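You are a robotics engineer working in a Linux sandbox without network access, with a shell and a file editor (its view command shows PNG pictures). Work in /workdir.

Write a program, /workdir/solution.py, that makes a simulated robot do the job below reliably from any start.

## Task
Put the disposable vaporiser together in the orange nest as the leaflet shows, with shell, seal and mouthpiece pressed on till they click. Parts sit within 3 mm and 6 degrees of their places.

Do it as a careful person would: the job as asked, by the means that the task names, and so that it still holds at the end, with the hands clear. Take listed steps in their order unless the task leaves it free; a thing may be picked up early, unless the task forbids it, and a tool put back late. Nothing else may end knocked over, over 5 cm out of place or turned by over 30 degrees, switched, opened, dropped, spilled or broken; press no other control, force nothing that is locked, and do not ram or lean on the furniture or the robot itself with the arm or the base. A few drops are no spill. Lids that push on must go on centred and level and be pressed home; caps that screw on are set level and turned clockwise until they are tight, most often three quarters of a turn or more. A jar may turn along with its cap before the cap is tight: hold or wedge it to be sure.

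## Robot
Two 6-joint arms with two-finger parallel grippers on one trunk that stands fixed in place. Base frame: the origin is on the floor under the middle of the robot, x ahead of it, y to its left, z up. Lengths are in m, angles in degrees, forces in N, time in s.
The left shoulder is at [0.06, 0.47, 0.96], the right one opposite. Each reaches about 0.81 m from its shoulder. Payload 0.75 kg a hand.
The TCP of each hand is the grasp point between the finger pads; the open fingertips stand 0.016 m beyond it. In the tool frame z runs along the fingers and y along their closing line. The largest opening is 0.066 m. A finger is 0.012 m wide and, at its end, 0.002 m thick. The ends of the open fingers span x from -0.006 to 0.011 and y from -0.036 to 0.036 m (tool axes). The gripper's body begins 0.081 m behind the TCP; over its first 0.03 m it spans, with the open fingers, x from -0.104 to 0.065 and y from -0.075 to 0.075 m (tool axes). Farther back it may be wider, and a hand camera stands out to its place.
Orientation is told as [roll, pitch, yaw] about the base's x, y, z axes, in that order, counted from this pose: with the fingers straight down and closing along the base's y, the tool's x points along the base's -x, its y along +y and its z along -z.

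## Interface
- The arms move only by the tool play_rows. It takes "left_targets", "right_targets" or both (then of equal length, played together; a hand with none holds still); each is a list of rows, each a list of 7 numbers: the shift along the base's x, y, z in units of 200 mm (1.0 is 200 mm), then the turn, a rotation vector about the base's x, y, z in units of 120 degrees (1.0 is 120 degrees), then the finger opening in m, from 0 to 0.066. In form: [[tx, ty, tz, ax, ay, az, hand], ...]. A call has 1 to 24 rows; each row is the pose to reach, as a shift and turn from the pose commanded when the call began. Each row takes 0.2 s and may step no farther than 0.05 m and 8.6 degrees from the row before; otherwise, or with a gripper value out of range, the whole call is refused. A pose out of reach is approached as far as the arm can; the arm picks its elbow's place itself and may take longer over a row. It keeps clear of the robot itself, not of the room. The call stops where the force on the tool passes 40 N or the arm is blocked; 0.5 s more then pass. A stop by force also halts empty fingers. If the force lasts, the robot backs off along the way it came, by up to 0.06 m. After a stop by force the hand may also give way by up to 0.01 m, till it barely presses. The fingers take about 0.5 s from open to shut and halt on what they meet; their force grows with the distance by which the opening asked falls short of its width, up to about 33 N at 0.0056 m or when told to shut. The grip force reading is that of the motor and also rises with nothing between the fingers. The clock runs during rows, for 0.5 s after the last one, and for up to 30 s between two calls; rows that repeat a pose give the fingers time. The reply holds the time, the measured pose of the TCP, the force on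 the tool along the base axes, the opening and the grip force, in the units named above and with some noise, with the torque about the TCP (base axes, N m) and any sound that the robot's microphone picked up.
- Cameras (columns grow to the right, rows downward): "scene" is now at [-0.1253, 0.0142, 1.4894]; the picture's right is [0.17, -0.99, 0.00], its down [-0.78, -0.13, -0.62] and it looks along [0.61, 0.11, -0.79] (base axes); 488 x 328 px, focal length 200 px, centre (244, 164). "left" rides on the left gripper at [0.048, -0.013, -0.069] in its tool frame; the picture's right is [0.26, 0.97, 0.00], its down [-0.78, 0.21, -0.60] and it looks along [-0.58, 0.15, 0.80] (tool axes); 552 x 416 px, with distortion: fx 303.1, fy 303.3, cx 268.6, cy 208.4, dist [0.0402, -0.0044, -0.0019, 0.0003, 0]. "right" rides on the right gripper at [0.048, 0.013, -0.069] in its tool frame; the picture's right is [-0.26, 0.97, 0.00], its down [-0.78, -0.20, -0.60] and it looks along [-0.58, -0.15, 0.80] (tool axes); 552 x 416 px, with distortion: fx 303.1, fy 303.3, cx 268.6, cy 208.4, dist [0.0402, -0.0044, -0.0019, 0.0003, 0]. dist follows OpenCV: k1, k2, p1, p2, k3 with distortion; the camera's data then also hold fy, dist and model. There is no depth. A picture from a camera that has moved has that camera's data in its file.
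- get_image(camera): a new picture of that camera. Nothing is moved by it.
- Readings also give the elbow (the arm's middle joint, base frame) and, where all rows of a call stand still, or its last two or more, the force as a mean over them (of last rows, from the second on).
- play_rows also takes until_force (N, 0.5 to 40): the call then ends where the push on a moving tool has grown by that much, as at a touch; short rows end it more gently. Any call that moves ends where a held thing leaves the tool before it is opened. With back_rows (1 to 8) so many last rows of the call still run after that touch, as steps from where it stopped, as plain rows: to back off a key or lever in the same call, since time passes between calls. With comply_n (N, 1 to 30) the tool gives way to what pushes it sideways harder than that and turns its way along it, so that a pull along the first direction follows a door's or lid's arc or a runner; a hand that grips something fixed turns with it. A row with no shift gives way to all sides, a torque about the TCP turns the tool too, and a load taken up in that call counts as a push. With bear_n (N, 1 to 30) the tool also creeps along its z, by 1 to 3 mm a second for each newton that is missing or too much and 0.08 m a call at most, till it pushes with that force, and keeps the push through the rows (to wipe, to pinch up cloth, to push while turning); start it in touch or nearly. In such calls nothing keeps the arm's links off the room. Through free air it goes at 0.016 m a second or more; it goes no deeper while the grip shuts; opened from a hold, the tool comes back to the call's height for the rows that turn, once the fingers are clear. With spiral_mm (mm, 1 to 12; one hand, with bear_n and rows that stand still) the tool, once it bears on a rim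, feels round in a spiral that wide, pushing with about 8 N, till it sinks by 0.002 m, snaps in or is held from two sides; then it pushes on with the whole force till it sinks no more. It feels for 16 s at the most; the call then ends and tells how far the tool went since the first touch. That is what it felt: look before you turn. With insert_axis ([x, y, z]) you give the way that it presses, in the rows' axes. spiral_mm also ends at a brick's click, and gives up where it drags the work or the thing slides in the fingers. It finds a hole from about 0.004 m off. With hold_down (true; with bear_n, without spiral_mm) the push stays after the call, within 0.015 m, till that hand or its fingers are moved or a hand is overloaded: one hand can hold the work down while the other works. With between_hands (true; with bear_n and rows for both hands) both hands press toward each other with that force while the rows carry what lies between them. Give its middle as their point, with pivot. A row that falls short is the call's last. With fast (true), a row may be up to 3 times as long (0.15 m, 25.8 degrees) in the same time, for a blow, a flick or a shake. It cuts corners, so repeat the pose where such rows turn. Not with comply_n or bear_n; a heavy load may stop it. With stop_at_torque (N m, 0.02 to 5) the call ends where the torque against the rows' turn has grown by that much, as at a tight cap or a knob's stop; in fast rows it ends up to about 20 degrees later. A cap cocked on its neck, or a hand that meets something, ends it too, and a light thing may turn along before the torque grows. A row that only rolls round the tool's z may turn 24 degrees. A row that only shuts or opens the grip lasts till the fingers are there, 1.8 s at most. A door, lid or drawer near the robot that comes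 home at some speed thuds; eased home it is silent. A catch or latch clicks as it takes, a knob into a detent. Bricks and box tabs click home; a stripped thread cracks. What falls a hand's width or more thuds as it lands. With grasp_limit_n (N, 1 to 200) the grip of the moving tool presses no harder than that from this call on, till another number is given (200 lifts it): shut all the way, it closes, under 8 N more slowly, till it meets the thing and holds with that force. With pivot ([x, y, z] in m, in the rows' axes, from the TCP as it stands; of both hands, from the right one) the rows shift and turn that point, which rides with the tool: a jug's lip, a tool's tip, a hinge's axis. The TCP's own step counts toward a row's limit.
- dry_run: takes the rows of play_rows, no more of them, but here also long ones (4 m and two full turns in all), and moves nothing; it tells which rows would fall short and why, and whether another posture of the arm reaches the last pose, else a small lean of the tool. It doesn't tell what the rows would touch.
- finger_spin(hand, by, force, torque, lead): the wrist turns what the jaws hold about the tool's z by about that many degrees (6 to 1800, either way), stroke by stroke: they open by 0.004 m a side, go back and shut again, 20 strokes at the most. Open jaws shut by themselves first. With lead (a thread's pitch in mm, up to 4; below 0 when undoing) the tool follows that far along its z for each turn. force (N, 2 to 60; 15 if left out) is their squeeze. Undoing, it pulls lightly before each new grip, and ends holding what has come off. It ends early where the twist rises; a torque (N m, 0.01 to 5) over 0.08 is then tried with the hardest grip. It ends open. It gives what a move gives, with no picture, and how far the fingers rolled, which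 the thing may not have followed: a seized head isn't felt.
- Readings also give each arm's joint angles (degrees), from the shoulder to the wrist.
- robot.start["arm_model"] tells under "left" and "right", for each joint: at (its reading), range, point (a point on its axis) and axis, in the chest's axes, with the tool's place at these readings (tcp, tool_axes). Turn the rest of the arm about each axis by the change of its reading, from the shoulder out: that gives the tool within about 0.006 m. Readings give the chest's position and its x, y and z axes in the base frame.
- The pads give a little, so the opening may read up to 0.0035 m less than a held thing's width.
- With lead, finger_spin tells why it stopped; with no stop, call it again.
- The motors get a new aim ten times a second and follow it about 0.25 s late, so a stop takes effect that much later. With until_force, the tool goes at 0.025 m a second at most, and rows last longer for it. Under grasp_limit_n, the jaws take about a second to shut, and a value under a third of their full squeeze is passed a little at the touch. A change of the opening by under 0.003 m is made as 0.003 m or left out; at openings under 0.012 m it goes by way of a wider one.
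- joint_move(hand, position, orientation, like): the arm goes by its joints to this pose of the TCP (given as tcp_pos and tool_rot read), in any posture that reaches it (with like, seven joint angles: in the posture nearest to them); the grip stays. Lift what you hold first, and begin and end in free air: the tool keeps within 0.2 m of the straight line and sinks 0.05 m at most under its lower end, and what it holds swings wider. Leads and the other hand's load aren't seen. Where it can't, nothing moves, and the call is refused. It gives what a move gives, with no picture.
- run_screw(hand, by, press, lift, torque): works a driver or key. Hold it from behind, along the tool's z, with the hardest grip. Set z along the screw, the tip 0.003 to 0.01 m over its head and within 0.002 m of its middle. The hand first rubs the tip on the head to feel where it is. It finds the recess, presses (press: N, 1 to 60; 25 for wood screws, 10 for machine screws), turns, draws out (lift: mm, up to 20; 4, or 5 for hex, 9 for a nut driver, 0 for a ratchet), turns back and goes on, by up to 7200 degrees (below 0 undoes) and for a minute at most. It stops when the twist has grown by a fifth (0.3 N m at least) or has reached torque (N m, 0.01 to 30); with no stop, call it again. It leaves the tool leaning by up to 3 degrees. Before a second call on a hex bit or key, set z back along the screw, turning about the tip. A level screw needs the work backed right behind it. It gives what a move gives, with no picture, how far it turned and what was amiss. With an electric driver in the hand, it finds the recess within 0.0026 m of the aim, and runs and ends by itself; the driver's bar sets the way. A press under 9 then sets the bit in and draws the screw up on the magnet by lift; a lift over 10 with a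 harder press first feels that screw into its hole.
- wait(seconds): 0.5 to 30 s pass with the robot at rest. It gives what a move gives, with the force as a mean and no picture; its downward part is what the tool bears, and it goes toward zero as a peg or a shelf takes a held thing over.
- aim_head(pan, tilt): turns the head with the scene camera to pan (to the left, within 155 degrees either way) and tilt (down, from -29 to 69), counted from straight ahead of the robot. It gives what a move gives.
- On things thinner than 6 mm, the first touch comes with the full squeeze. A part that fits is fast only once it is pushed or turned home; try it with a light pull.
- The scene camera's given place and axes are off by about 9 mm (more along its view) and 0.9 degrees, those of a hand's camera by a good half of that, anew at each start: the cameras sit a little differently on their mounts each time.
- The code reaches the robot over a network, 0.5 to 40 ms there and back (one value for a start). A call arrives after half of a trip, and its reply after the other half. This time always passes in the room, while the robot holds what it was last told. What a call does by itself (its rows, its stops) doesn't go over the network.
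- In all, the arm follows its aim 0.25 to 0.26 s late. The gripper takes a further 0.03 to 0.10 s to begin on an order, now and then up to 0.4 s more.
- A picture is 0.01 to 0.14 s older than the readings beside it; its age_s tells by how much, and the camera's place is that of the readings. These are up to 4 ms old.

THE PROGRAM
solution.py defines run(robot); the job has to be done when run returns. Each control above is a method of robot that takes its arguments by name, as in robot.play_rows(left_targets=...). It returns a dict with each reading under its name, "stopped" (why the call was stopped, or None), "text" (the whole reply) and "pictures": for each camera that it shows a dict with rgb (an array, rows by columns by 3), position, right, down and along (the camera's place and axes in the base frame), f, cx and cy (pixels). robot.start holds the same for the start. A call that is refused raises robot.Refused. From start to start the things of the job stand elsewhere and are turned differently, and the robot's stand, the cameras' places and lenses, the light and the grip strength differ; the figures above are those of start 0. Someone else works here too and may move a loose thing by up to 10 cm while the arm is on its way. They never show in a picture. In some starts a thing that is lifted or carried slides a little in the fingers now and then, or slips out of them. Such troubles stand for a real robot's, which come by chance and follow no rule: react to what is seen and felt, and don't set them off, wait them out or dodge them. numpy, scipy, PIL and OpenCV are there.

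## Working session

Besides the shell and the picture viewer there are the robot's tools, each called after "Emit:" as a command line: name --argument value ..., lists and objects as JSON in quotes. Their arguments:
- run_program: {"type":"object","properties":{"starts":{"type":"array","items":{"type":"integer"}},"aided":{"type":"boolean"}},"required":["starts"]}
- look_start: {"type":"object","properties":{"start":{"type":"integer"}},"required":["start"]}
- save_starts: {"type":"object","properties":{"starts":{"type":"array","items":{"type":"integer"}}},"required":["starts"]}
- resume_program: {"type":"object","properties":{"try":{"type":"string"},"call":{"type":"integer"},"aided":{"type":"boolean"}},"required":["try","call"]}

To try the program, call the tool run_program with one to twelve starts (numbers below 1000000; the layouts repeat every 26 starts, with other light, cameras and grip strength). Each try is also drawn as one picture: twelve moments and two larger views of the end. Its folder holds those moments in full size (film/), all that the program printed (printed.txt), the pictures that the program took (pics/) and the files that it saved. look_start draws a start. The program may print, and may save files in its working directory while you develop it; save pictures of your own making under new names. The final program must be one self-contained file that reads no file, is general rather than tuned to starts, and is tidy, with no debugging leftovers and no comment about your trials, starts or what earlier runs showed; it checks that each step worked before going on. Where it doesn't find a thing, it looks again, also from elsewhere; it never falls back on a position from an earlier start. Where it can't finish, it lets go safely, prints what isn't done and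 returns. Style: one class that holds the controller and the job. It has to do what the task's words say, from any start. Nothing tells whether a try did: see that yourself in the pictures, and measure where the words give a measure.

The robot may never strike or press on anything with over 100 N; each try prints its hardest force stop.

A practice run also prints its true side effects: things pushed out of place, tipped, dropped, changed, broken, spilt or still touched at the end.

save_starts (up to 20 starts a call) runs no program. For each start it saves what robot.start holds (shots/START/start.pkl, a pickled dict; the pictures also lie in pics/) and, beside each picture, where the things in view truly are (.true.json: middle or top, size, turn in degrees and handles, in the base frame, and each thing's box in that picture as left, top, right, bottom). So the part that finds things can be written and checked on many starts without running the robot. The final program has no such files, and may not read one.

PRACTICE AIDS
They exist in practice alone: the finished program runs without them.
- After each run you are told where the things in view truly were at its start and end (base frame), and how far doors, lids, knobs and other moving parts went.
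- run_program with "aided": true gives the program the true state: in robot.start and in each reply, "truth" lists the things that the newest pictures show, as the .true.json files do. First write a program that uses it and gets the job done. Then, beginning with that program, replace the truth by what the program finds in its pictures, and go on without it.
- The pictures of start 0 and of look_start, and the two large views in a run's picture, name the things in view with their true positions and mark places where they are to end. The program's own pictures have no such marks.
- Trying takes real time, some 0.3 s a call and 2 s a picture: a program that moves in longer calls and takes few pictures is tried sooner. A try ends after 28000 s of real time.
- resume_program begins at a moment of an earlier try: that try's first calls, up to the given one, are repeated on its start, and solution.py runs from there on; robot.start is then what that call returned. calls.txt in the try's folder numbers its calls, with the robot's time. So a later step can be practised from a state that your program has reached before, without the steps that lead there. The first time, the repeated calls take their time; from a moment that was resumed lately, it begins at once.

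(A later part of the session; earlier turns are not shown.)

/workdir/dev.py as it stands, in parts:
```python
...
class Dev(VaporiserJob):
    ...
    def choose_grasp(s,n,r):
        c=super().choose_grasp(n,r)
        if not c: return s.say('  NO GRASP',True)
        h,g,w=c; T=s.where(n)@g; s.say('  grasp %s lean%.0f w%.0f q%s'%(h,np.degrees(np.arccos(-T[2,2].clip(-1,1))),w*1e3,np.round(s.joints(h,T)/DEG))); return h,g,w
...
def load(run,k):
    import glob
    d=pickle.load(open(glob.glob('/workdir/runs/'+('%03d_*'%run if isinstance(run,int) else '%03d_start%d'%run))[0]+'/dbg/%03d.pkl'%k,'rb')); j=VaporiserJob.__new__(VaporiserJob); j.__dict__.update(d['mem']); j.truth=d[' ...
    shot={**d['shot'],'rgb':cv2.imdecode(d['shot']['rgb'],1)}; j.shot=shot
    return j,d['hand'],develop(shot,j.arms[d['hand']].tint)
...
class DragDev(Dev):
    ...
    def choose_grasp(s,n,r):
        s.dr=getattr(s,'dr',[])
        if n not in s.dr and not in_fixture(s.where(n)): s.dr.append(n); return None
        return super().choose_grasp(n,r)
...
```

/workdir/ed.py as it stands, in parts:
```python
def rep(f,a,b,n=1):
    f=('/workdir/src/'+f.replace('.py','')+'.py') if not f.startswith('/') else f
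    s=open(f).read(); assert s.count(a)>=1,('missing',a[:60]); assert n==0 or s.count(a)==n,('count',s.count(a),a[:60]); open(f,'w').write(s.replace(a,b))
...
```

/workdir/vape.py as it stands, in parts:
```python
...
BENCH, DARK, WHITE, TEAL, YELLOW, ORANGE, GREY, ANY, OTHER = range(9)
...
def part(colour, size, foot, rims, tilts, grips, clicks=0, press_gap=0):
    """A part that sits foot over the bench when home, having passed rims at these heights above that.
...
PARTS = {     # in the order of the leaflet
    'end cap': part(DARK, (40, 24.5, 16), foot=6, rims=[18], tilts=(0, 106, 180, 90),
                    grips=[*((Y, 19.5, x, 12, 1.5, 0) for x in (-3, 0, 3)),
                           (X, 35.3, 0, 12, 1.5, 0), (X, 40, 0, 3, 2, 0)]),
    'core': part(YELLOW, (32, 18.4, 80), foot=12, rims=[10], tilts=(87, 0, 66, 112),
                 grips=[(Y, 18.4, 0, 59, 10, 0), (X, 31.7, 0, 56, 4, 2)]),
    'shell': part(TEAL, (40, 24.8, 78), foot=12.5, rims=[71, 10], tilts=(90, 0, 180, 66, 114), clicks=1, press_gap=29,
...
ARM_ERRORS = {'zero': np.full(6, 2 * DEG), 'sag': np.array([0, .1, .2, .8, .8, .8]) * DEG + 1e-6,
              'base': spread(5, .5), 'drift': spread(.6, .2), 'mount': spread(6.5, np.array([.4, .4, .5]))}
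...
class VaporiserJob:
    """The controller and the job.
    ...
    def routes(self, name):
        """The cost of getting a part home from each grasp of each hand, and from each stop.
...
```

```bash
cd /workdir; cat dev.py; cat shim.py; cat sm.py; cat lg.sh; ls runs | tail -60 | tr '\n' ' '
```

```text
"""development wrapper: logs overlays and states"""
import sys,os,pickle,time,copy
sys.path.insert(0,'/workdir')
import vape
from vape import *
np.set_printoptions(precision=2,suppress=True,linewidth=200)
U=1/spread(1,1)
NAMES={'end cap':'end cap','core':'filled core','shell':'teal shell','seal':'top seal','mouthpiece':'mouthpiece'}
def overlay(job,hand,pic,names,sc=2,scene=None,gamma=.7,boxes=()):
    im=cv2.resize(np.uint8(255*(pic.rgb[:,:,::-1].clip(0,255)/255)**gamma),None,fx=sc,fy=sc,interpolation=cv2.INTER_CUBIC)
    scene=scene or job.scene(hand); cam=job.camera(hand)
    for n in names:
        if n not in scene: continue
        e=visible_edges(pic,scene,n,cam)
        if e is None: continue
        for p in (e.pixels+.5)*sc-.5: cv2.circle(im,(int(p[0]*4+.5),int(p[1]*4+.5)),3,(255,0,255),-1,cv2.LINE_AA,2)
    for T,h in boxes:
        c=np.array(list(product(*[(-a,a) for a in h]))); P=carry(inv(cam)@T,c)
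        for i in range(8):
            for b in(1,2,4):
                if i&b: continue
                L=np.linspace(P[i],P[i|b],40); L=L[L[:,2]>.03]
                if len(L)>1: cv2.polylines(im,[np.int32(project(pic,L)*sc)],False,(0,255,255),1,cv2.LINE_AA)
    return im
class Tap:
    def __init__(s,r): s.r=r; s.start=r.start; s.Refused=getattr(r,'Refused',Exception); s.shot=None; s.truth={}; s.n=0; s.note(r.start)
    def note(s,rep):
        t=rep.get('truth') or []
        for q in (t.get('things',[]) if isinstance(t,dict) else t): s.truth[q['name']]=q
    def __getattr__(s,k):
        f=getattr(s.r,k)
        def g(**kw):
            rep=f(**kw); s.n+=1; s.note(rep)
            if k=='get_image': s.shot=rep['pictures'][kw['camera']]
            if rep.get('stopped') or any(w in rep['text'].lower() for w in('sound','click','thud','heard','hear ','short')): 
                t='  [c%d %s] '%(s.n,k)+' / '.join(l for l in rep['text'].split('\n') if not l.startswith(('left','right','chest','head pan','clock')))[:300]; open('log.txt','a').write(t+'\n')
                if 'heard: snap' not in t: print(t[:150])
            return rep
        return g
class Dev(VaporiserJob):
    verbose=False; true_station=None
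    def __init__(s,robot):
        super().__init__(Tap(robot)); s.log=[]; s.events=[]; os.makedirs('dbg',exist_ok=True)
    def mem(s): return copy.deepcopy({k:({a:b for a,b in v.items() if a not in('pictures','arm_model','truth')} if k=='reading' else v) for k,v in s.__dict__.items() if k not in('robot','log','events')})
    def snap(s,hand):
        p=super().snap(hand); s.k=getattr(s,'k',-1)+1
        pickle.dump(dict(hand=hand,shot={**s.robot.shot,'rgb':cv2.imencode('.png',s.robot.shot['rgb'])[1]},mem=s.mem(),truth=s.robot.truth,call=s.robot.n),open('dbg/%03d.pkl'%s.k,'wb')); return p
    def match(s,hand,picture,name):
        f=super().match(hand,picture,name); s.fits=getattr(s,'fits',[])+[f]
        if f.points: f.step=between(s.in_view(hand,name),f.pose)
        return f
    def accept(s,hand,name,found,quality):
        ok=super().accept(hand,name,found,quality); F=[f for f in s.fits if f.points]; s.fits=[]
        if F:
            G=[F[0]]+[f for f in F[1:] if f is found or len(F)==2]
            s.say('  pic%d c%d %s %-10s %s '%(s.k,s.robot.n,hand[0],name,'ok ' if ok else 'BAD')+' || '.join('*'*(f is found and f is not F[0])+'n%d q%.2f m%.2f s%.1f %s'%(f.points,f.quality,f.merit,f.surprise,np.round(f.step*U,1)) for f in G)+s.err(name))
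        return ok
    def circle(s,hand,pose,radius):
        super().circle(hand,pose,radius); s.say('    glide CIRCLE%.0f c%d miss%s F%s'%(radius*1e3,s.robot.n,np.round(between(pose,s.tool(hand))*U,1),np.round(s.reading[hand+'_wrist_force'])))
    def say(s,t,loud=False):
        open('log.txt','a').write(t+'\n')
        if loud or s.verbose: print(t)
    def err(s,n):
        if n not in s.holder or NAMES[n] not in s.robot.truth or s.true_station is None: return ''
        t=s.robot.truth[NAMES[n]]; W=s.where(n); tl=np.degrees(np.arccos(W[2,2].clip(-1,1))); dy=(np.degrees(np.arctan2(W[1,0],W[0,0]))-t['yaw']+90)%180-90
        return ' ERR %s y%.0f t%.0f'%(np.round((W[:3,3]-np.array(t['centre'])+s.true_station[:3,3])*1e3,1),dy,tl-t['tilt'])
    def trace(s,k,a):
        n=a[0] if a and isinstance(a[0],str) else None; W=s.where(n) if n in s.holder else None
        s.say('%s %s c%d t%.0f pic%d %s'%(k.upper(),n or '',s.robot.n,s.reading['clock'],getattr(s,'k',0),'' if W is None else '%s at %s tilt%.0f'%(s.holder[n],np.round(W[:3,3]*1e3,1),np.degrees(np.arccos(W[2,2].clip(-1,1))))))
    def recover(s):
        if sys.exc_info()[1]: s.nh=getattr(s,'nh',0)+1; s.say('HITCH c%d pic%d %s'%(s.robot.n,s.k,sys.exc_info()[1]),s.nh<10)
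        super().recover()
    def advance(s):
        due=s.loose()[0]
        if due!=getattr(s,'due',None): s.due=due; s.ck(due.replace(' ',''))
        return super().advance()
    def prepare(s):
        if not s.resume(): super().prepare()
    def choose_grasp(s,n,r):
        c=super().choose_grasp(n,r)
        if not c: return s.say('  NO GRASP',True)
        h,g,w=c; T=s.where(n)@g; s.say('  grasp %s lean%.0f w%.0f q%s'%(h,np.degrees(np.arccos(-T[2,2].clip(-1,1))),w*1e3,np.round(s.joints(h,T)/DEG))); return h,g,w
    def glide(s,hand,pose,*a,**k):
        r=super().glide(hand,pose,*a,**k); s.say('    glide c%d miss%s F%s%s'%(s.robot.n,np.round(between(pose,s.tool(hand))*U,1),np.round(s.reading[hand+'_wrist_force']),' TOUCH' if r else '')); return r
    def follow(s,hand,path):
        n=s.held(hand)
        if n and len(path)>6:
            z=(s.tool(hand,np.array(path))@s.local(n))[:,2,3]*1e3
            if z.max()>max(z[0],z[-1])+8: s.say('  CARRY %s z %.0f %.0f %.0f rows%d'%(n,z[0],z.max(),z[-1],len(path)))
        return super().follow(hand,path)
    def tell_ends(s,hand,picture,name):
        a=s.anchor[name]; r=super().tell_ends(hand,picture,name)
        if s.anchor[name] is not a: s.say('FLIPPED c%d pic%d'%(s.robot.n,s.k),True)
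        return r
    def true(s,name):
        t=s.robot.truth[NAMES[name]]; return shift(*t['centre'])@spin(Z,t['yaw']*DEG)@spin(X,t['tilt']*DEG)
    def ck(s,label):
        pickle.dump(dict(mem=s.mem(),n=s.robot.n,truth=s.robot.truth),open('ck_%s.pkl'%label,'wb')); s.say('CK %s call %d clock %.0f'%(label,s.robot.n,s.reading['clock']))
    def resume(s):
        import glob
        r=s.robot.start
        if r['clock']<1:
            try: c=s.true('core')[:3,3]; s.true_station=shift(c[0]+.01,c[1]-.13,.76)
            except KeyError: s.true_station=None
            return None
        best=None
        for f in glob.glob('/workdir/runs/*/ck_*.pkl'):
            d=pickle.load(open(f,'rb')); m=d['mem']['reading']; e=abs(m['clock']-r['clock'])*.001+sum(norm(np.subtract(m[h+'_tcp_pos'],r[h+'_tcp_pos'])) for h in SIDE)
            if best is None or e<best[0]: best=(e,f,d)
        e,f,d=best; print('RESUME',f,'%.4f'%e); s.__dict__.update(d['mem']); s.__dict__.setdefault('misses',0); s.clicks=max([PARTS[n].clicks for n in s.home]+[0]); s.reading=r; s.robot.n=d['n']; s.robot.truth={**d['truth'],**s.robot.truth}; return f.split('ck_')[1][:-4]
    def st(s,label,hand,*names):
        r=s.reading; o='%-8s c%d F%s gap%.1f g%.0f'%(label,s.robot.n,np.round(r[hand+'_wrist_force']).astype(int),r[hand+'_finger_gap']*1e3,r[hand+'_gripper_force'])
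        for n in names:
            W=s.where(n); o+=' | %s bel %s yaw%.1f tilt%.1f'%(n[-5:],np.round(W[:3,3]*1e3,1),np.degrees(np.arctan2(W[1,0],W[0,0])),np.degrees(np.arccos(W[2,2].clip(-1,1))))
            t=s.robot.truth.get(NAMES[n])
            if t: o+=' TRUE %s yaw%.1f tilt%.1f'%(np.round((np.array(t['centre'])-s.true_station[:3,3])*1e3,1),t['yaw'],t['tilt'])
        print(o)
    def save(s): pickle.dump(s.events,open('events.pkl','wb'))
def _wrap(k):
    def g(s,*a,**kw):
        s.trace(k,a); return getattr(VaporiserJob,k)(s,*a,**kw)
    setattr(Dev,k,g)
for _k in ('take','put_down','insert','pass_rim','press','push_free','let_go','locate','search'): _wrap(_k)
def load(run,k):
    import glob
    d=pickle.load(open(glob.glob('/workdir/runs/'+('%03d_*'%run if isinstance(run,int) else '%03d_start%d'%run))[0]+'/dbg/%03d.pkl'%k,'rb')); j=VaporiserJob.__new__(VaporiserJob); j.__dict__.update(d['mem']); j.truth=d['truth']; j.__dict__.setdefault('tried',{n:[] for n in PARTS}); j.__dict__.setdefault('fallen',set())
    shot={**d['shot'],'rgb':cv2.imdecode(d['shot']['rgb'],1)}; j.shot=shot
    return j,d['hand'],develop(shot,j.arms[d['hand']].tint)
def grid(ims,cols):
    h=max(i.shape[0] for i in ims); w=max(i.shape[1] for i in ims); S=np.zeros(((len(ims)+cols-1)//cols*h,cols*w,3),np.uint8)
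    for k,i in enumerate(ims): r,c=divmod(k,cols); S[r*h:r*h+i.shape[0],c*w:c*w+i.shape[1]]=i
    return S
def report(j):
    for n in j.holder:
        if NAMES[n] not in j.robot.truth: continue
        T=j.true(n); E=j.local('station')@j.where(n); c=j.robot.core0 if hasattr(j.robot,'core0') else None
        T=inv(j.true_station)@T; d=min((between(T@spin(Z,a),j.where(n)) for a in(0,np.pi)),key=lambda d:norm(d[3:])); print('   ERR',n,d*U)
class DropDev(Dev):
    """practice only: lets each part fall on purpose to exercise the recovery"""
    def take(s,name,*a):
        super().take(name,*a); s.drops=getattr(s,'drops',[])
        if s.drops.count(name)<1:
            s.drops.append(name); h=s.holder[name]; R=np.random.default_rng(int(s.reading['clock']*10))
            for _ in range(200):
                T=nudge(s.tool(h),np.r_[0,0,0,R.normal(size=3)*.35]); T[:3,3]=R.uniform(-.1,-.05),R.uniform(-.15,.15),R.uniform(.08,.15); q=s.joints(h,T)
                if joint_margin(q)>.1 and s.room_for(h,T[None])[0]>.028: break
            s.travel(h,q); s.set_grip(h,WIDE_OPEN); s.set_grip(h,0); raise Hitch('test drop of the '+name)
    def search(s,names,near=None):
        try: super().search(names,near)
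        finally:
            for n in names:
                if n in s.fallen:
                    t=s.robot.truth[NAMES[n]]; s.say('FALLEN %s true %s yaw%.0f tilt%.0f%s'%(n,np.round((np.array(t['centre'])-s.true_station[:3,3])*1e3),t['yaw'],t['tilt'],s.err(n)),n not in getattr(s,'told',[])); s.told=getattr(s,'told',[])+[n]

class DragDev(Dev):
    """practice only: drags each loose part once"""
    def choose_grasp(s,n,r):
        s.dr=getattr(s,'dr',[])
        if n not in s.dr and not in_fixture(s.where(n)): s.dr.append(n); return None
        return super().choose_grasp(n,r)
    def push_free(s,n):
        a=s.where(n)[:3,3]; _,A,B=s.choose_push(n); super().push_free(n); b=a+(B-A)[:3,3]; s.locate(n); t=s.robot.truth[NAMES[n]]
        s.say('DRAGGED %s from %s aim %s true %s tilt%.0f'%(n,np.round(a*1e3),np.round((b-a)*1e3),np.round((np.array(t['centre'])-s.true_station[:3,3]-a)*1e3),t['tilt']),True)

class FlipDev(Dev):
    """practice only: puts the shell in upside down once, and is deaf to the seal's first presses"""
    def tell_ends(s,hand,picture,name):
        if name=='shell' and not getattr(s,'wrong',0):
            if not s.holder[name] and at_nest(s.where(name)): s.wrong=1
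            else: return True
        return super().tell_ends(hand,picture,name)
    def locate(s,name):
        super().locate(name)
        if name=='shell' and not getattr(s,'wrong',0): s.anchor[name]=s.anchor[name]@spin(Y,np.pi)
    def press(s,name):
        s.pr=getattr(s,'pr',[]); s.pr.append(name)
        if name!='shell' and s.pr.count(name)==1: s.misses=3; raise Hitch('test: no click of '+name)
        super().press(name)

class SwingDev(Dev):
    """practice only: takes each part at another lean than it then believes, as if it had swung in the fingers"""
    blind=False
    def choose_grasp(s,n,r):
        c=super().choose_grasp(n,r); s.sw=getattr(s,'sw',[]); s.planned=None
        if not c or n in s.sw or (s.blind and n!='shell'): return c
        h,g,w=c; A=np.array([a*b for a in range(30,85,5) for b in(-1,1)]); G=g@PAD@spin(Y,A*DEG)@inv(PAD)
        ok=np.flatnonzero(s.effort(n,h,s.where(n)[None],G,np.full(len(G),w))[0]<6)
        if not len(ok): return c
        k=np.random.default_rng(int(s.reading['clock']*10)).choice(ok); s.planned=g; s.say('SWING %s by %d'%(n,A[k]),True); return h,G[k],w
    def take(s,name,hand,grasp,width):
        super().take(name,hand,grasp,width)
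        if s.planned is not None: s.sw.append(name); s.anchor[name]=inv(s.planned)@grasp@s.anchor[name]; s.unlit=s.blind
class BlindDev(SwingDev):
    """practice only: the swung shell is put in unseen, to make a mess that has to be cleared"""
    blind=True; unlit=False
    def check_hold(s,name):
        return True if s.unlit else super().check_hold(name)
    def advance(s):
        try: return super().advance()
        finally:
            if s.unlit:
                s.unlit=False; s.snap('left'); s.robot.get_image(camera='scene')
                for n in('core','shell'):
                    t=s.robot.truth[NAMES[n]]; s.say('MESS %s true %s yaw%.0f tilt%.0f'%(n,np.round((np.array(t['centre'])-s.true_station[:3,3])*1e3),t['yaw'],t['tilt']),True)
import sys
sys.path.insert(0,'/workdir')
from dev import *
def run(robot):
    j={'drop':DropDev,'drag':DragDev,'dev':Dev,'flip':FlipDev,'swing':SwingDev,'blind':BlindDev}[open('/workdir/mode.txt').read().strip()](robot)
    try: j.run()
    except Exception:
        import traceback; print(traceback.format_exc()[-500:])
    j.save()
import sys,re,glob
for d in sorted(glob.glob('/workdir/runs/%03d_*'%int(sys.argv[1])),key=lambda d:int(d.split('start')[1])):
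    L=open(d+'/log.txt').read().split('\n'); o=''; part=None; out=[]
    for l in L:
        if l.startswith('CK '): o+='\n    '[:0]+' |'+l.split()[1][:4]+':'
        elif l.startswith('TAKE'): o+='T'
        elif l.startswith('PUT_DOWN'): o+='d'
        elif l.startswith('INSERT'): o+='I'
        elif l.startswith('PASS_RIM'): o+='('
        elif l.startswith('LET_GO'): o+='L'
        elif l.startswith('PRESS'): o+='P'
        elif l.startswith('PUSH_FREE'): o+='G'
        elif l.startswith('SEARCH'): o+='s'
        elif l.startswith('HITCH'): o+='H'
        elif 'CIRCLE' in l: o+='o' if 'CIRCLE2' in l else 'O'
        elif 'heard:' in l: o+='<'+' '.join(re.findall(r'heard: (\w+)',l))+'>'
        elif 'left the tool' in l: o+='<drop>'
        elif re.match(r'  pic\d+',l) and not re.search('fixture|fingers',l) and part is not None or re.match(r'  pic\d+',l) and 'BAD' in l and 0:
            pass
        if re.match(r'  pic\d+',l) and '|' in o:
            n=l.split()[3]; cur=o.rsplit('|',1)[1][:3]
            if n[:3]==cur[:3]: o+='x' if 'BAD' in l else '*' if '*' in l else '.'
            elif 'BAD' in l and n=='fixture': o+='!'
    F=[max(abs(float(x)) for x in m.split()) for m in re.findall(r' F\[([^\]]*)\]','\n'.join(L))]
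    print(d.split('_')[1][5:].rjust(3),o,'maxF%.0f'%max(F or [0]))
#!/bin/bash
# lg.sh run start from to [all]
f=$(printf "/workdir/runs/%03d_start%d/log.txt" $1 $2)
awk -v a=${3:-0} -v b=${4:-99999} -v all=${5:-0} '{if(match($0,/[ \[]c[0-9]+ /)){c=substr($0,RSTART+2,RLENGTH-3)+0} if(c>=a&&c<=b){ if(all==2|| (!($0~/ (fixture|fingers) +ok/) && (all==1||!($0~/glide/)))) print}}' $f | sed -E 's/ +/ /g; s/\[ /[/g; s/ \]/]/g; s/-0\. /0 /g; s/([0-9])\. /\1 /g' | cut -c1-200
026_start22 026_start5 026_start6 026_start7 027_start14 027_start2 027_start22 027_start23 027_start24 027_start3 027_start6 027_start8 028_start0 028_start13 028_start17 028_start21 028_start4 028_start9 029_start1 029_start10 030_start1 031_start13 032_start52000 032_start52001 032_start52002 032_start52003 032_start52004 032_start52005 032_start52006 032_start52007 032_start52008 032_start52009 032_start52010 032_start52011 033_start52003 034_start12 034_start52003 035_start52012 035_start52013 035_start52014 035_start52015 035_start52016 035_start52017 035_start52018 035_start52019 035_start52020 035_start52021 035_start52022 035_start52023 036_start52013 037_start52013 038_start52013 039_start2 039_start20 039_start52013 039_start7 040_start2 040_start20 040_start5 040_start52013 
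```

```bash
cd /workdir; export OMP_NUM_THREADS=1 OPENBLAS_NUM_THREADS=1; cat > mc2.py <<'E'
from dev import *
import glob,time
old=PARTS['core']; new=part(YELLOW,(32,18.4,80),foot=12,rims=[10],tilts=(87,0,66,112),grips=[(Y,18.4,0,59,10,0),(X,31.7,0,56,4,2),(X,28,0,26,4,4),(X,31.7,0,44,4,4)])
for f in sorted(glob.glob('runs/02[4-8]_*/ck_core.pkl')+glob.glob('runs/0[34]?_*/ck_core.pkl')):
    d=pickle.load(open(f,'rb')); j=VaporiserJob.__new__(VaporiserJob); j.__dict__.update(d['mem']); j.__dict__.setdefault('tried',{n:[] for n in PARTS}); j.__dict__.setdefault('fallen',set())
    if j.covariance.shape[0]!=6*(2*len(ARM_ERRORS)+1+len(PARTS)): continue
    o=[]
    for p in (old,new):
        PARTS['core']=p; t=time.process_time(); r=j.routes('core'); c=j.choose_grasp('core',r)
        o.append((c[0],np.round(c[1][:3,3]*1e3).tolist(),c[2],round(time.process_time()-t,1)) if c else None)
    print(f.split('/')[1],o[0][:3]==o[1][:3],o[0],o[1][3])
E
timeout 560 python mc2.py | tail -45
```

```text
024_start24 True ('left', [2.0, 0.0, 26.0], np.float64(0.0184), 0.8) 1.8
024_start7 True ('left', [-1.0, 0.0, 26.0], np.float64(0.0184), 0.8) 1.6
026_start11 True ('left', [2.0, 0.0, 26.0], np.float64(0.0184), 0.7) 1.9
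026_start12 True ('left', [2.0, 0.0, 26.0], np.float64(0.0184), 0.8) 1.8
026_start13 True ('left', [2.0, 0.0, 26.0], np.float64(0.0184), 0.7) 1.3
026_start15 True ('left', [2.0, 0.0, 26.0], np.float64(0.0184), 0.7) 1.7
026_start16 True ('left', [2.0, 0.0, 26.0], np.float64(0.0184), 0.6) 1.4
026_start17 True ('left', [1.0, 0.0, 26.0], np.float64(0.0184), 0.6) 1.8
026_start18 True ('left', [2.0, 0.0, 26.0], np.float64(0.0184), 0.8) 2.2
026_start20 True ('left', [2.0, 0.0, 26.0], np.float64(0.0184), 0.6) 2.2
026_start22 True ('left', [-1.0, 0.0, 26.0], np.float64(0.0184), 0.9) 2.3
026_start5 True ('left', [2.0, 0.0, 26.0], np.float64(0.0184), 0.9) 2.1
026_start6 True ('left', [2.0, 0.0, 26.0], np.float64(0.0184), 0.8) 1.8
026_start7 True ('left', [-1.0, 0.0, 26.0], np.float64(0.0184), 0.6) 1.2
027_start14 True ('left', [2.0, 0.0, 26.0], np.float64(0.0184), 0.6) 1.5
027_start2 True ('left', [2.0, 0.0, 26.0], np.float64(0.0184), 0.5) 1.3
027_start22 True ('left', [-1.0, 0.0, 26.0], np.float64(0.0184), 0.6) 1.6
027_start23 True ('left', [2.0, 0.0, 26.0], np.float64(0.0184), 0.5) 1.4
027_start24 True ('left', [2.0, 0.0, 26.0], np.float64(0.0184), 0.5) 1.2
027_start3 True ('left', [2.0, 0.0, 26.0], np.float64(0.0184), 0.7) 1.9
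027_start6 True ('left', [2.0, 0.0, 26.0], np.float64(0.0184), 0.6) 1.5
027_start8 True ('left', [2.0, 0.0, 26.0], np.float64(0.0184), 0.5) 1.3
028_start0 True ('left', [6.0, 0.0, 23.0], np.float64(0.0184), 0.6) 1.5
028_start13 True ('left', [-2.0, -0.0, 26.0], np.float64(0.0184), 0.7) 1.7
028_start17 True ('left', [3.0, 0.0, 26.0], np.float64(0.0184), 0.7) 1.7
028_start21 True ('left', [-1.0, -0.0, 26.0], np.float64(0.0184), 0.5) 1.3
028_start4 True ('left', [-2.0, -0.0, 26.0], np.float64(0.0184), 0.7) 1.6
028_start9 True ('left', [-2.0, -0.0, 26.0], np.float64(0.0184), 0.8) 1.9
030_start1 True ('left', [2.0, 0.0, 26.0], np.float64(0.0184), 0.9) 2.1
033_start52003 True ('left', [2.0, 0.0, 26.0], np.float64(0.0184), 0.8) 1.7
034_start12 True ('left', [2.0, 0.0, 26.0], np.float64(0.0184), 0.7) 1.8
034_start52003 True ('left', [2.0, 0.0, 26.0], np.float64(0.0184), 0.8) 2.1
039_start2 True ('left', [2.0, 0.0, 26.0], np.float64(0.0184), 0.7) 1.9
039_start20 True ('left', [2.0, 0.0, 26.0], np.float64(0.0184), 0.9) 2.2
039_start52013 True ('left', [2.0, 0.0, 26.0], np.float64(0.0184), 0.8) 2.2
039_start7 True ('left', [2.0, -0.0, 26.0], np.float64(0.0184), 0.8) 2.0
040_start2 True ('left', [2.0, 0.0, 26.0], np.float64(0.0184), 0.7) 1.7
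040_start20 True ('left', [2.0, 0.0, 26.0], np.float64(0.0184), 0.8) 2.0
040_start5 True ('left', [2.0, 0.0, 26.0], np.float64(0.0184), 0.8) 2.1
040_start52013 True ('left', [-1.0, 0.0, 26.0], np.float64(0.0184), 0.8) 2.0
```

```bash
cd /workdir; export OMP_NUM_THREADS=1 OPENBLAS_NUM_THREADS=1; python - <<'E'
from ed import *
rep('src/d_station.py',"grips=[(Y, 18.4, 0, 59, 10, 0), (X, 31.7, 0, 56, 4, 2)]),","grips=[(Y, 18.4, 0, 59, 10, 0), (X, 31.7, 0, 56, 4, 2), (X, 31.7, 0, 44, 4, 4), (X, 28, 0, 26, 4, 4)]),")
E
./mk.sh; awk 'length>120' vape.py; grep -n "31.7" vape.py; echo drop > mode.txt; cp shim.py solution.py
```

```text
522:                 grips=[(Y, 18.4, 0, 59, 10, 0), (X, 31.7, 0, 56, 4, 2)]),
Traceback (most recent call last):
  File "<stdin>", line 2, in <module>
  File "/workdir/ed.py", line 3, in rep
    s=open(f).read(); assert s.count(a)>=1,('missing',a[:60]); assert n==0 or s.count(a)==n,('count',s.count(a),a[:60]); open(f,'w').write(s.replace(a,b))
      ~~~~^^^
FileNotFoundError: [Errno 2] No such file or directory: '/workdir/src/src/d_station.py'
```

Emit:
run_program --starts '[3,11,16]' --aided true

```text
start 3: the program ran to its end; ended at 1223 s after 542 calls; force stops 0; side effects: none; picture: runs/041_start3/film.png
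truly, at the start (base frame, m): end cap middle [0.299, 0.034, 0.768], turned 73.0 degrees; filled core middle [0.42, 0.21, 0.806], turned -90.0 degrees; teal shell middle [0.439, -0.101, 0.772], turned 48.0 degrees; top seal middle [0.324, 0.141, 0.771], turned -108.0 degrees; mouthpiece middle [0.346, -0.131, 0.771], turned -15.0 degrees; belt stop key middle [0.54, -0.085, 0.825], slid to -0.0 (shut 0.0, open 0.005); counter zero key middle [0.54, -0.148, 0.825], slid to -0.0 (shut 0.0, open 0.005); belt start key middle [0.54, -0.022, 0.825], slid to -0.0 (shut 0.0, open 0.005); emergency stop middle [0.533, -0.225, 0.843], slid to -0.0 (shut 0.0, open 0.009); reject bin middle [0.61, 0.15, 0.802], turned -90.0 degrees; top right parts cabinet drawer middle [0.725, 0.324, 0.929], slid to 0.0 (shut 0.0, open 0.125); belt speed dial middle [0.648, -0.098, 0.825], turned to 70.0 degrees (shut 0.0, open 140.0); main switch of the belt middle [0.648, -0.022, 0.825], turned to 90.0 degrees (shut 0.0, open 90.0); bench lamp switch middle [0.648, -0.174, 0.825], turned to 90.0 degrees (shut 0.0, open 90.0); middle right parts cabinet drawer middle [0.725, 0.324, 0.858], slid to 0.0 (shut 0.0, open 0.125); top third parts cabinet drawer middle [0.725, 0.421, 0.929], slid to 0.0 (shut 0.0, open 0.125)
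truly, at the end (base frame, m): end cap middle [0.43, 0.08, 0.774], turned -90.0 degrees; teal shell middle [0.43, 0.08, 0.811], turned 90.0 degrees; mouthpiece middle [0.43, 0.08, 0.868], turned -90.0 degrees; test key middle [0.519, -0.397, 0.81], slid to -0.0 (shut 0.0, open 0.005); tester power switch middle [0.573, -0.397, 0.81], turned to 90.0 degrees (shut 0.0, open 90.0); emergency stop middle [0.533, -0.225, 0.843], slid to -0.0 (shut 0.0, open 0.009); top third parts cabinet drawer middle [0.725, 0.421, 0.929], slid to 0.0 (shut 0.0, open 0.125); call lamp switch middle [0.648, -0.25, 0.825], turned to 0.0 degrees (shut 0.0, open 90.0)
truly, parts that move: belt stop key slides from 0 (shut) to 5 (open) mm: -0 at the start, -0 to -0 on the way, -0 at the end; counter zero key slides from 0 (shut) to 5 (open) mm: -0 at the start, -0 to -0 on the way, -0 at the end; belt start key slides from 0 (shut) to 5 (open) mm: -0 at the start, -0 to -0 on the way, -0 at the end; emergency stop slides from 0 (shut) to 9 (open) mm: -0 at the start, -0 to -0 on the way, -0 at the end; top right parts cabinet drawer slides from 0 (shut) to 125 (open) mm: 0 at the start, 0 to 0 on the way, 0 at the end; belt speed dial turns from 0 (shut) to 140 (open) degrees: 70 at the start, 70 to 70 on the way, 70 at the end; main switch of the belt turns from 0 (shut) to 90 (open) degrees: 90 at the start, 90 to 90 on the way, 90 at the end; bench lamp switch turns from 0 (shut) to 90 (open) degrees: 90 at the start, 90 to 90 on the way, 90 at the end
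  [c90 play_rows] heard: thud
HITCH c91 pic31 test drop of the end cap
FALLEN end cap true [   2. -105.   12.] yaw142 tilt106 ERR [ 0.8 -0.  -0.8] y-2 t0
HITCH c110 pic37 the end cap is not where it was
HITCH c216 pic62 test drop of the core
FALLEN core true [-95. -24.   9.] yaw166 tilt90 ERR [-1.5  0.4 13.7] y-1 t-25
HITCH c225 pic65 the core is not where it was
  [c281 play_rows] heard: thud
HITCH c282 pic78 test drop of the shell
FALLEN shell true [ -92. -129.   12.] yaw42 tilt90 ERR [-0.7 -0.5  0.5] y0 t-0
HITCH c404 pic102 test drop of the seal
FALLEN seal true [-60.  53.  11.] yaw-103 tilt0 ERR [0.7 0.2 0.3] y0 t1
HITCH c482 pic119 test drop of the mouthpiece
FALLEN mouthpiece true [ -28. -117.   18.] yaw-44 tilt0 ERR [-0.1 -0.3 -0.4] y-0 t1
The vaporiser is put together.

start 11: the program ran to its end; ended at 1302 s after 590 calls; force stops 0; side effects: none; picture: runs/041_start11/film.png
truly, at the start (base frame, m): end cap middle [0.295, -0.155, 0.768], turned -77.0 degrees; filled core middle [0.42, 0.21, 0.806], turned -90.0 degrees; teal shell middle [0.441, -0.194, 0.772], turned 142.0 degrees; top seal middle [0.341, 0.004, 0.771], turned -5.0 degrees; mouthpiece middle [0.464, -0.044, 0.771], turned 55.0 degrees; emergency stop middle [0.533, -0.225, 0.843], slid to -0.0 (shut 0.0, open 0.009); belt stop key middle [0.54, -0.085, 0.825], slid to -0.0 (shut 0.0, open 0.005); counter zero key middle [0.54, -0.148, 0.825], slid to -0.0 (shut 0.0, open 0.005); reject bin middle [0.61, 0.15, 0.802], turned -90.0 degrees; main switch of the belt middle [0.648, -0.022, 0.825], turned to 90.0 degrees (shut 0.0, open 90.0); belt speed dial middle [0.648, -0.098, 0.825], turned to 70.0 degrees (shut 0.0, open 140.0); bench lamp switch middle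 [0.648, -0.174, 0.825], turned to 90.0 degrees (shut 0.0, open 90.0); call lamp switch middle [0.648, -0.25, 0.825], turned to 0.0 degrees (shut 0.0, open 90.0); tester power switch middle [0.573, -0.397, 0.81], turned to 90.0 degrees (shut 0.0, open 90.0); top right parts cabinet drawer middle [0.725, 0.324, 0.929], slid to 0.0 (shut 0.0, open 0.125)
truly, at the end (base frame, m): end cap middle [0.43, 0.08, 0.774], turned -90.0 degrees; teal shell middle [0.43, 0.08, 0.811], turned 90.0 degrees; mouthpiece middle [0.43, 0.08, 0.868], turned -90.0 degrees; test key middle [0.519, -0.397, 0.81], slid to -0.0 (shut 0.0, open 0.005); tester power switch middle [0.573, -0.397, 0.81], turned to 90.0 degrees (shut 0.0, open 90.0); emergency stop middle [0.533, -0.225, 0.843], slid to -0.0 (shut 0.0, open 0.009); top third parts cabinet drawer middle [0.725, 0.421, 0.929], slid to 0.0 (shut 0.0, open 0.125); call lamp switch middle [0.648, -0.25, 0.825], turned to 0.0 degrees (shut 0.0, open 90.0)
truly, parts that move: emergency stop slides from 0 (shut) to 9 (open) mm: -0 at the start, -0 to -0 on the way, -0 at the end; belt stop key slides from 0 (shut) to 5 (open) mm: -0 at the start, -0 to -0 on the way, -0 at the end; counter zero key slides from 0 (shut) to 5 (open) mm: -0 at the start, -0 to -0 on the way, -0 at the end; main switch of the belt turns from 0 (shut) to 90 (open) degrees: 90 at the start, 90 to 90 on the way, 90 at the end; belt speed dial turns from 0 (shut) to 140 (open) degrees: 70 at the start, 70 to 70 on the way, 70 at the end; bench lamp switch turns from 0 (shut) to 90 (open) degrees: 90 at the start, 90 to 90 on the way, 90 at the end; call lamp switch turns from 0 (shut) to 90 (open) degrees: 0 at the start, 0 to 0 on the way, 0 at the end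; tester power switch turns from 0 (shut) to 90 (open) degrees: 90 at the start, 90 to 90 on the way, 90 at the end
HITCH c87 pic30 test drop of the end cap
FALLEN end cap true [-109.   -5.    8.] yaw-84 tilt0 ERR [-0.   0.9 -0.3] y1 t180
HITCH c103 pic35 the end cap has slid in the fingers
HITCH c192 pic55 test drop of the core
FALLEN core true [-100.   25.    9.] yaw78 tilt90 ERR [ 0.9 -0.1  0.5] y1 t-4
HITCH c256 pic71 test drop of the shell
FALLEN shell true [-52. -90.  12.] yaw146 tilt90 ERR [0.1 0.1 0.7] y-0 t0
  [c388 play_rows] heard: thud
HITCH c389 pic95 test drop of the seal
FALLEN seal true [-78. -51.  10.] yaw126 tilt90 ERR [-0.7 -0.2  0.5] y-0 t0
HITCH c507 pic124 test drop of the mouthpiece
FALLEN mouthpiece true [ -81. -172.   11.] yaw-64 tilt113 ERR [-0.3  0.  -0.1] y0 t0
HITCH c550 pic136 the mouthpiece has slid in the fingers
HITCH c554 pic137 the mouthpiece has slid in the fingers
The vaporiser is put together.

start 16: the program ran to its end; ended at 1175 s after 527 calls; force stops 0; side effects: none; picture: runs/041_start16/film.png
truly, at the start (base frame, m): end cap middle [0.347, 0.167, 0.768], turned -176.0 degrees; filled core middle [0.42, 0.21, 0.806], turned -90.0 degrees; teal shell middle [0.444, -0.245, 0.772], turned -154.0 degrees; top seal middle [0.273, -0.105, 0.771], turned 64.0 degrees; mouthpiece middle [0.36, -0.109, 0.771], turned -13.0 degrees; belt stop key middle [0.54, -0.085, 0.825], slid to -0.0 (shut 0.0, open 0.005); counter zero key middle [0.54, -0.148, 0.825], slid to -0.0 (shut 0.0, open 0.005); emergency stop middle [0.533, -0.225, 0.843], slid to -0.0 (shut 0.0, open 0.009); belt start key middle [0.54, -0.022, 0.825], slid to -0.0 (shut 0.0, open 0.005); reject bin middle [0.61, 0.15, 0.802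], turned -90.0 degrees; belt speed dial middle [0.648, -0.098, 0.825], turned to 70.0 degrees (shut 0.0, open 140.0); main switch of the belt middle [0.648, -0.022, 0.825], turned to 90.0 degrees (shut 0.0, open 90.0); bench lamp switch middle [0.648, -0.174, 0.825], turned to 90.0 degrees (shut 0.0, open 90.0)
truly, at the end (base frame, m): end cap middle [0.43, 0.08, 0.774], turned -90.0 degrees; teal shell middle [0.43, 0.08, 0.811], turned 90.0 degrees; mouthpiece middle [0.43, 0.08, 0.868], turned 89.0 degrees; test key middle [0.519, -0.397, 0.81], slid to -0.0 (shut 0.0, open 0.005); tester power switch middle [0.573, -0.397, 0.81], turned to 90.0 degrees (shut 0.0, open 90.0); emergency stop middle [0.533, -0.225, 0.843], slid to -0.0 (shut 0.0, open 0.009); top third parts cabinet drawer middle [0.725, 0.421, 0.929], slid to 0.0 (shut 0.0, open 0.125); call lamp switch middle [0.648, -0.25, 0.825], turned to 0.0 degrees (shut 0.0, open 90.0); top right parts cabinet drawer middle [0.725, 0.324, 0.929], slid to 0.0 (shut 0.0, open 0.125)
truly, parts that move: belt stop key slides from 0 (shut) to 5 (open) mm: -0 at the start, -0 to -0 on the way, -0 at the end; counter zero key slides from 0 (shut) to 5 (open) mm: -0 at the start, -0 to -0 on the way, -0 at the end; emergency stop slides from 0 (shut) to 9 (open) mm: -0 at the start, -0 to -0 on the way, -0 at the end; belt start key slides from 0 (shut) to 5 (open) mm: -0 at the start, -0 to -0 on the way, -0 at the end; belt speed dial turns from 0 (shut) to 140 (open) degrees: 70 at the start, 70 to 70 on the way, 70 at the end; main switch of the belt turns from 0 (shut) to 90 (open) degrees: 90 at the start, 90 to 90 on the way, 90 at the end; bench lamp switch turns from 0 (shut) to 90 (open) degrees: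 90 at the start, 90 to 90 on the way, 90 at the end; top third parts cabinet drawer slides from 0 (shut) to 125 (open) mm: 0 at the start, 0 to 0 on the way, 0 at the end
  [c86 play_rows] heard: thud
HITCH c87 pic30 test drop of the end cap
FALLEN end cap true [-31.  84.  10.] yaw128 tilt12 ERR [-0.8  0.2 -5. ] y-0 t161
HITCH c164 pic50 test drop of the core
FALLEN core true [-153.  -99.    9.] yaw-110 tilt89 ERR [0.6 0.5 0.6] y-0 t-2
HITCH c255 pic74 test drop of the shell
FALLEN shell true [-104. -128.   13.] yaw-161 tilt90 ERR [-1.  -0.6 -0.5] y0 t-0
  [c363 play_rows] heard: thud
HITCH c364 pic92 test drop of the seal
FALLEN seal true [  50. -147.   11.] yaw-77 tilt0 ERR [-1.4  0.4 -0.2] y-0 t0
  [c466 play_rows] heard: thud
HITCH c467 pic115 test drop of the mouthpiece
FALLEN mouthpiece true [-117.  -79.   11.] yaw59 tilt113 ERR [-0.6  0.3 -0.3] y-1 t-0
The vaporiser is put together.
```

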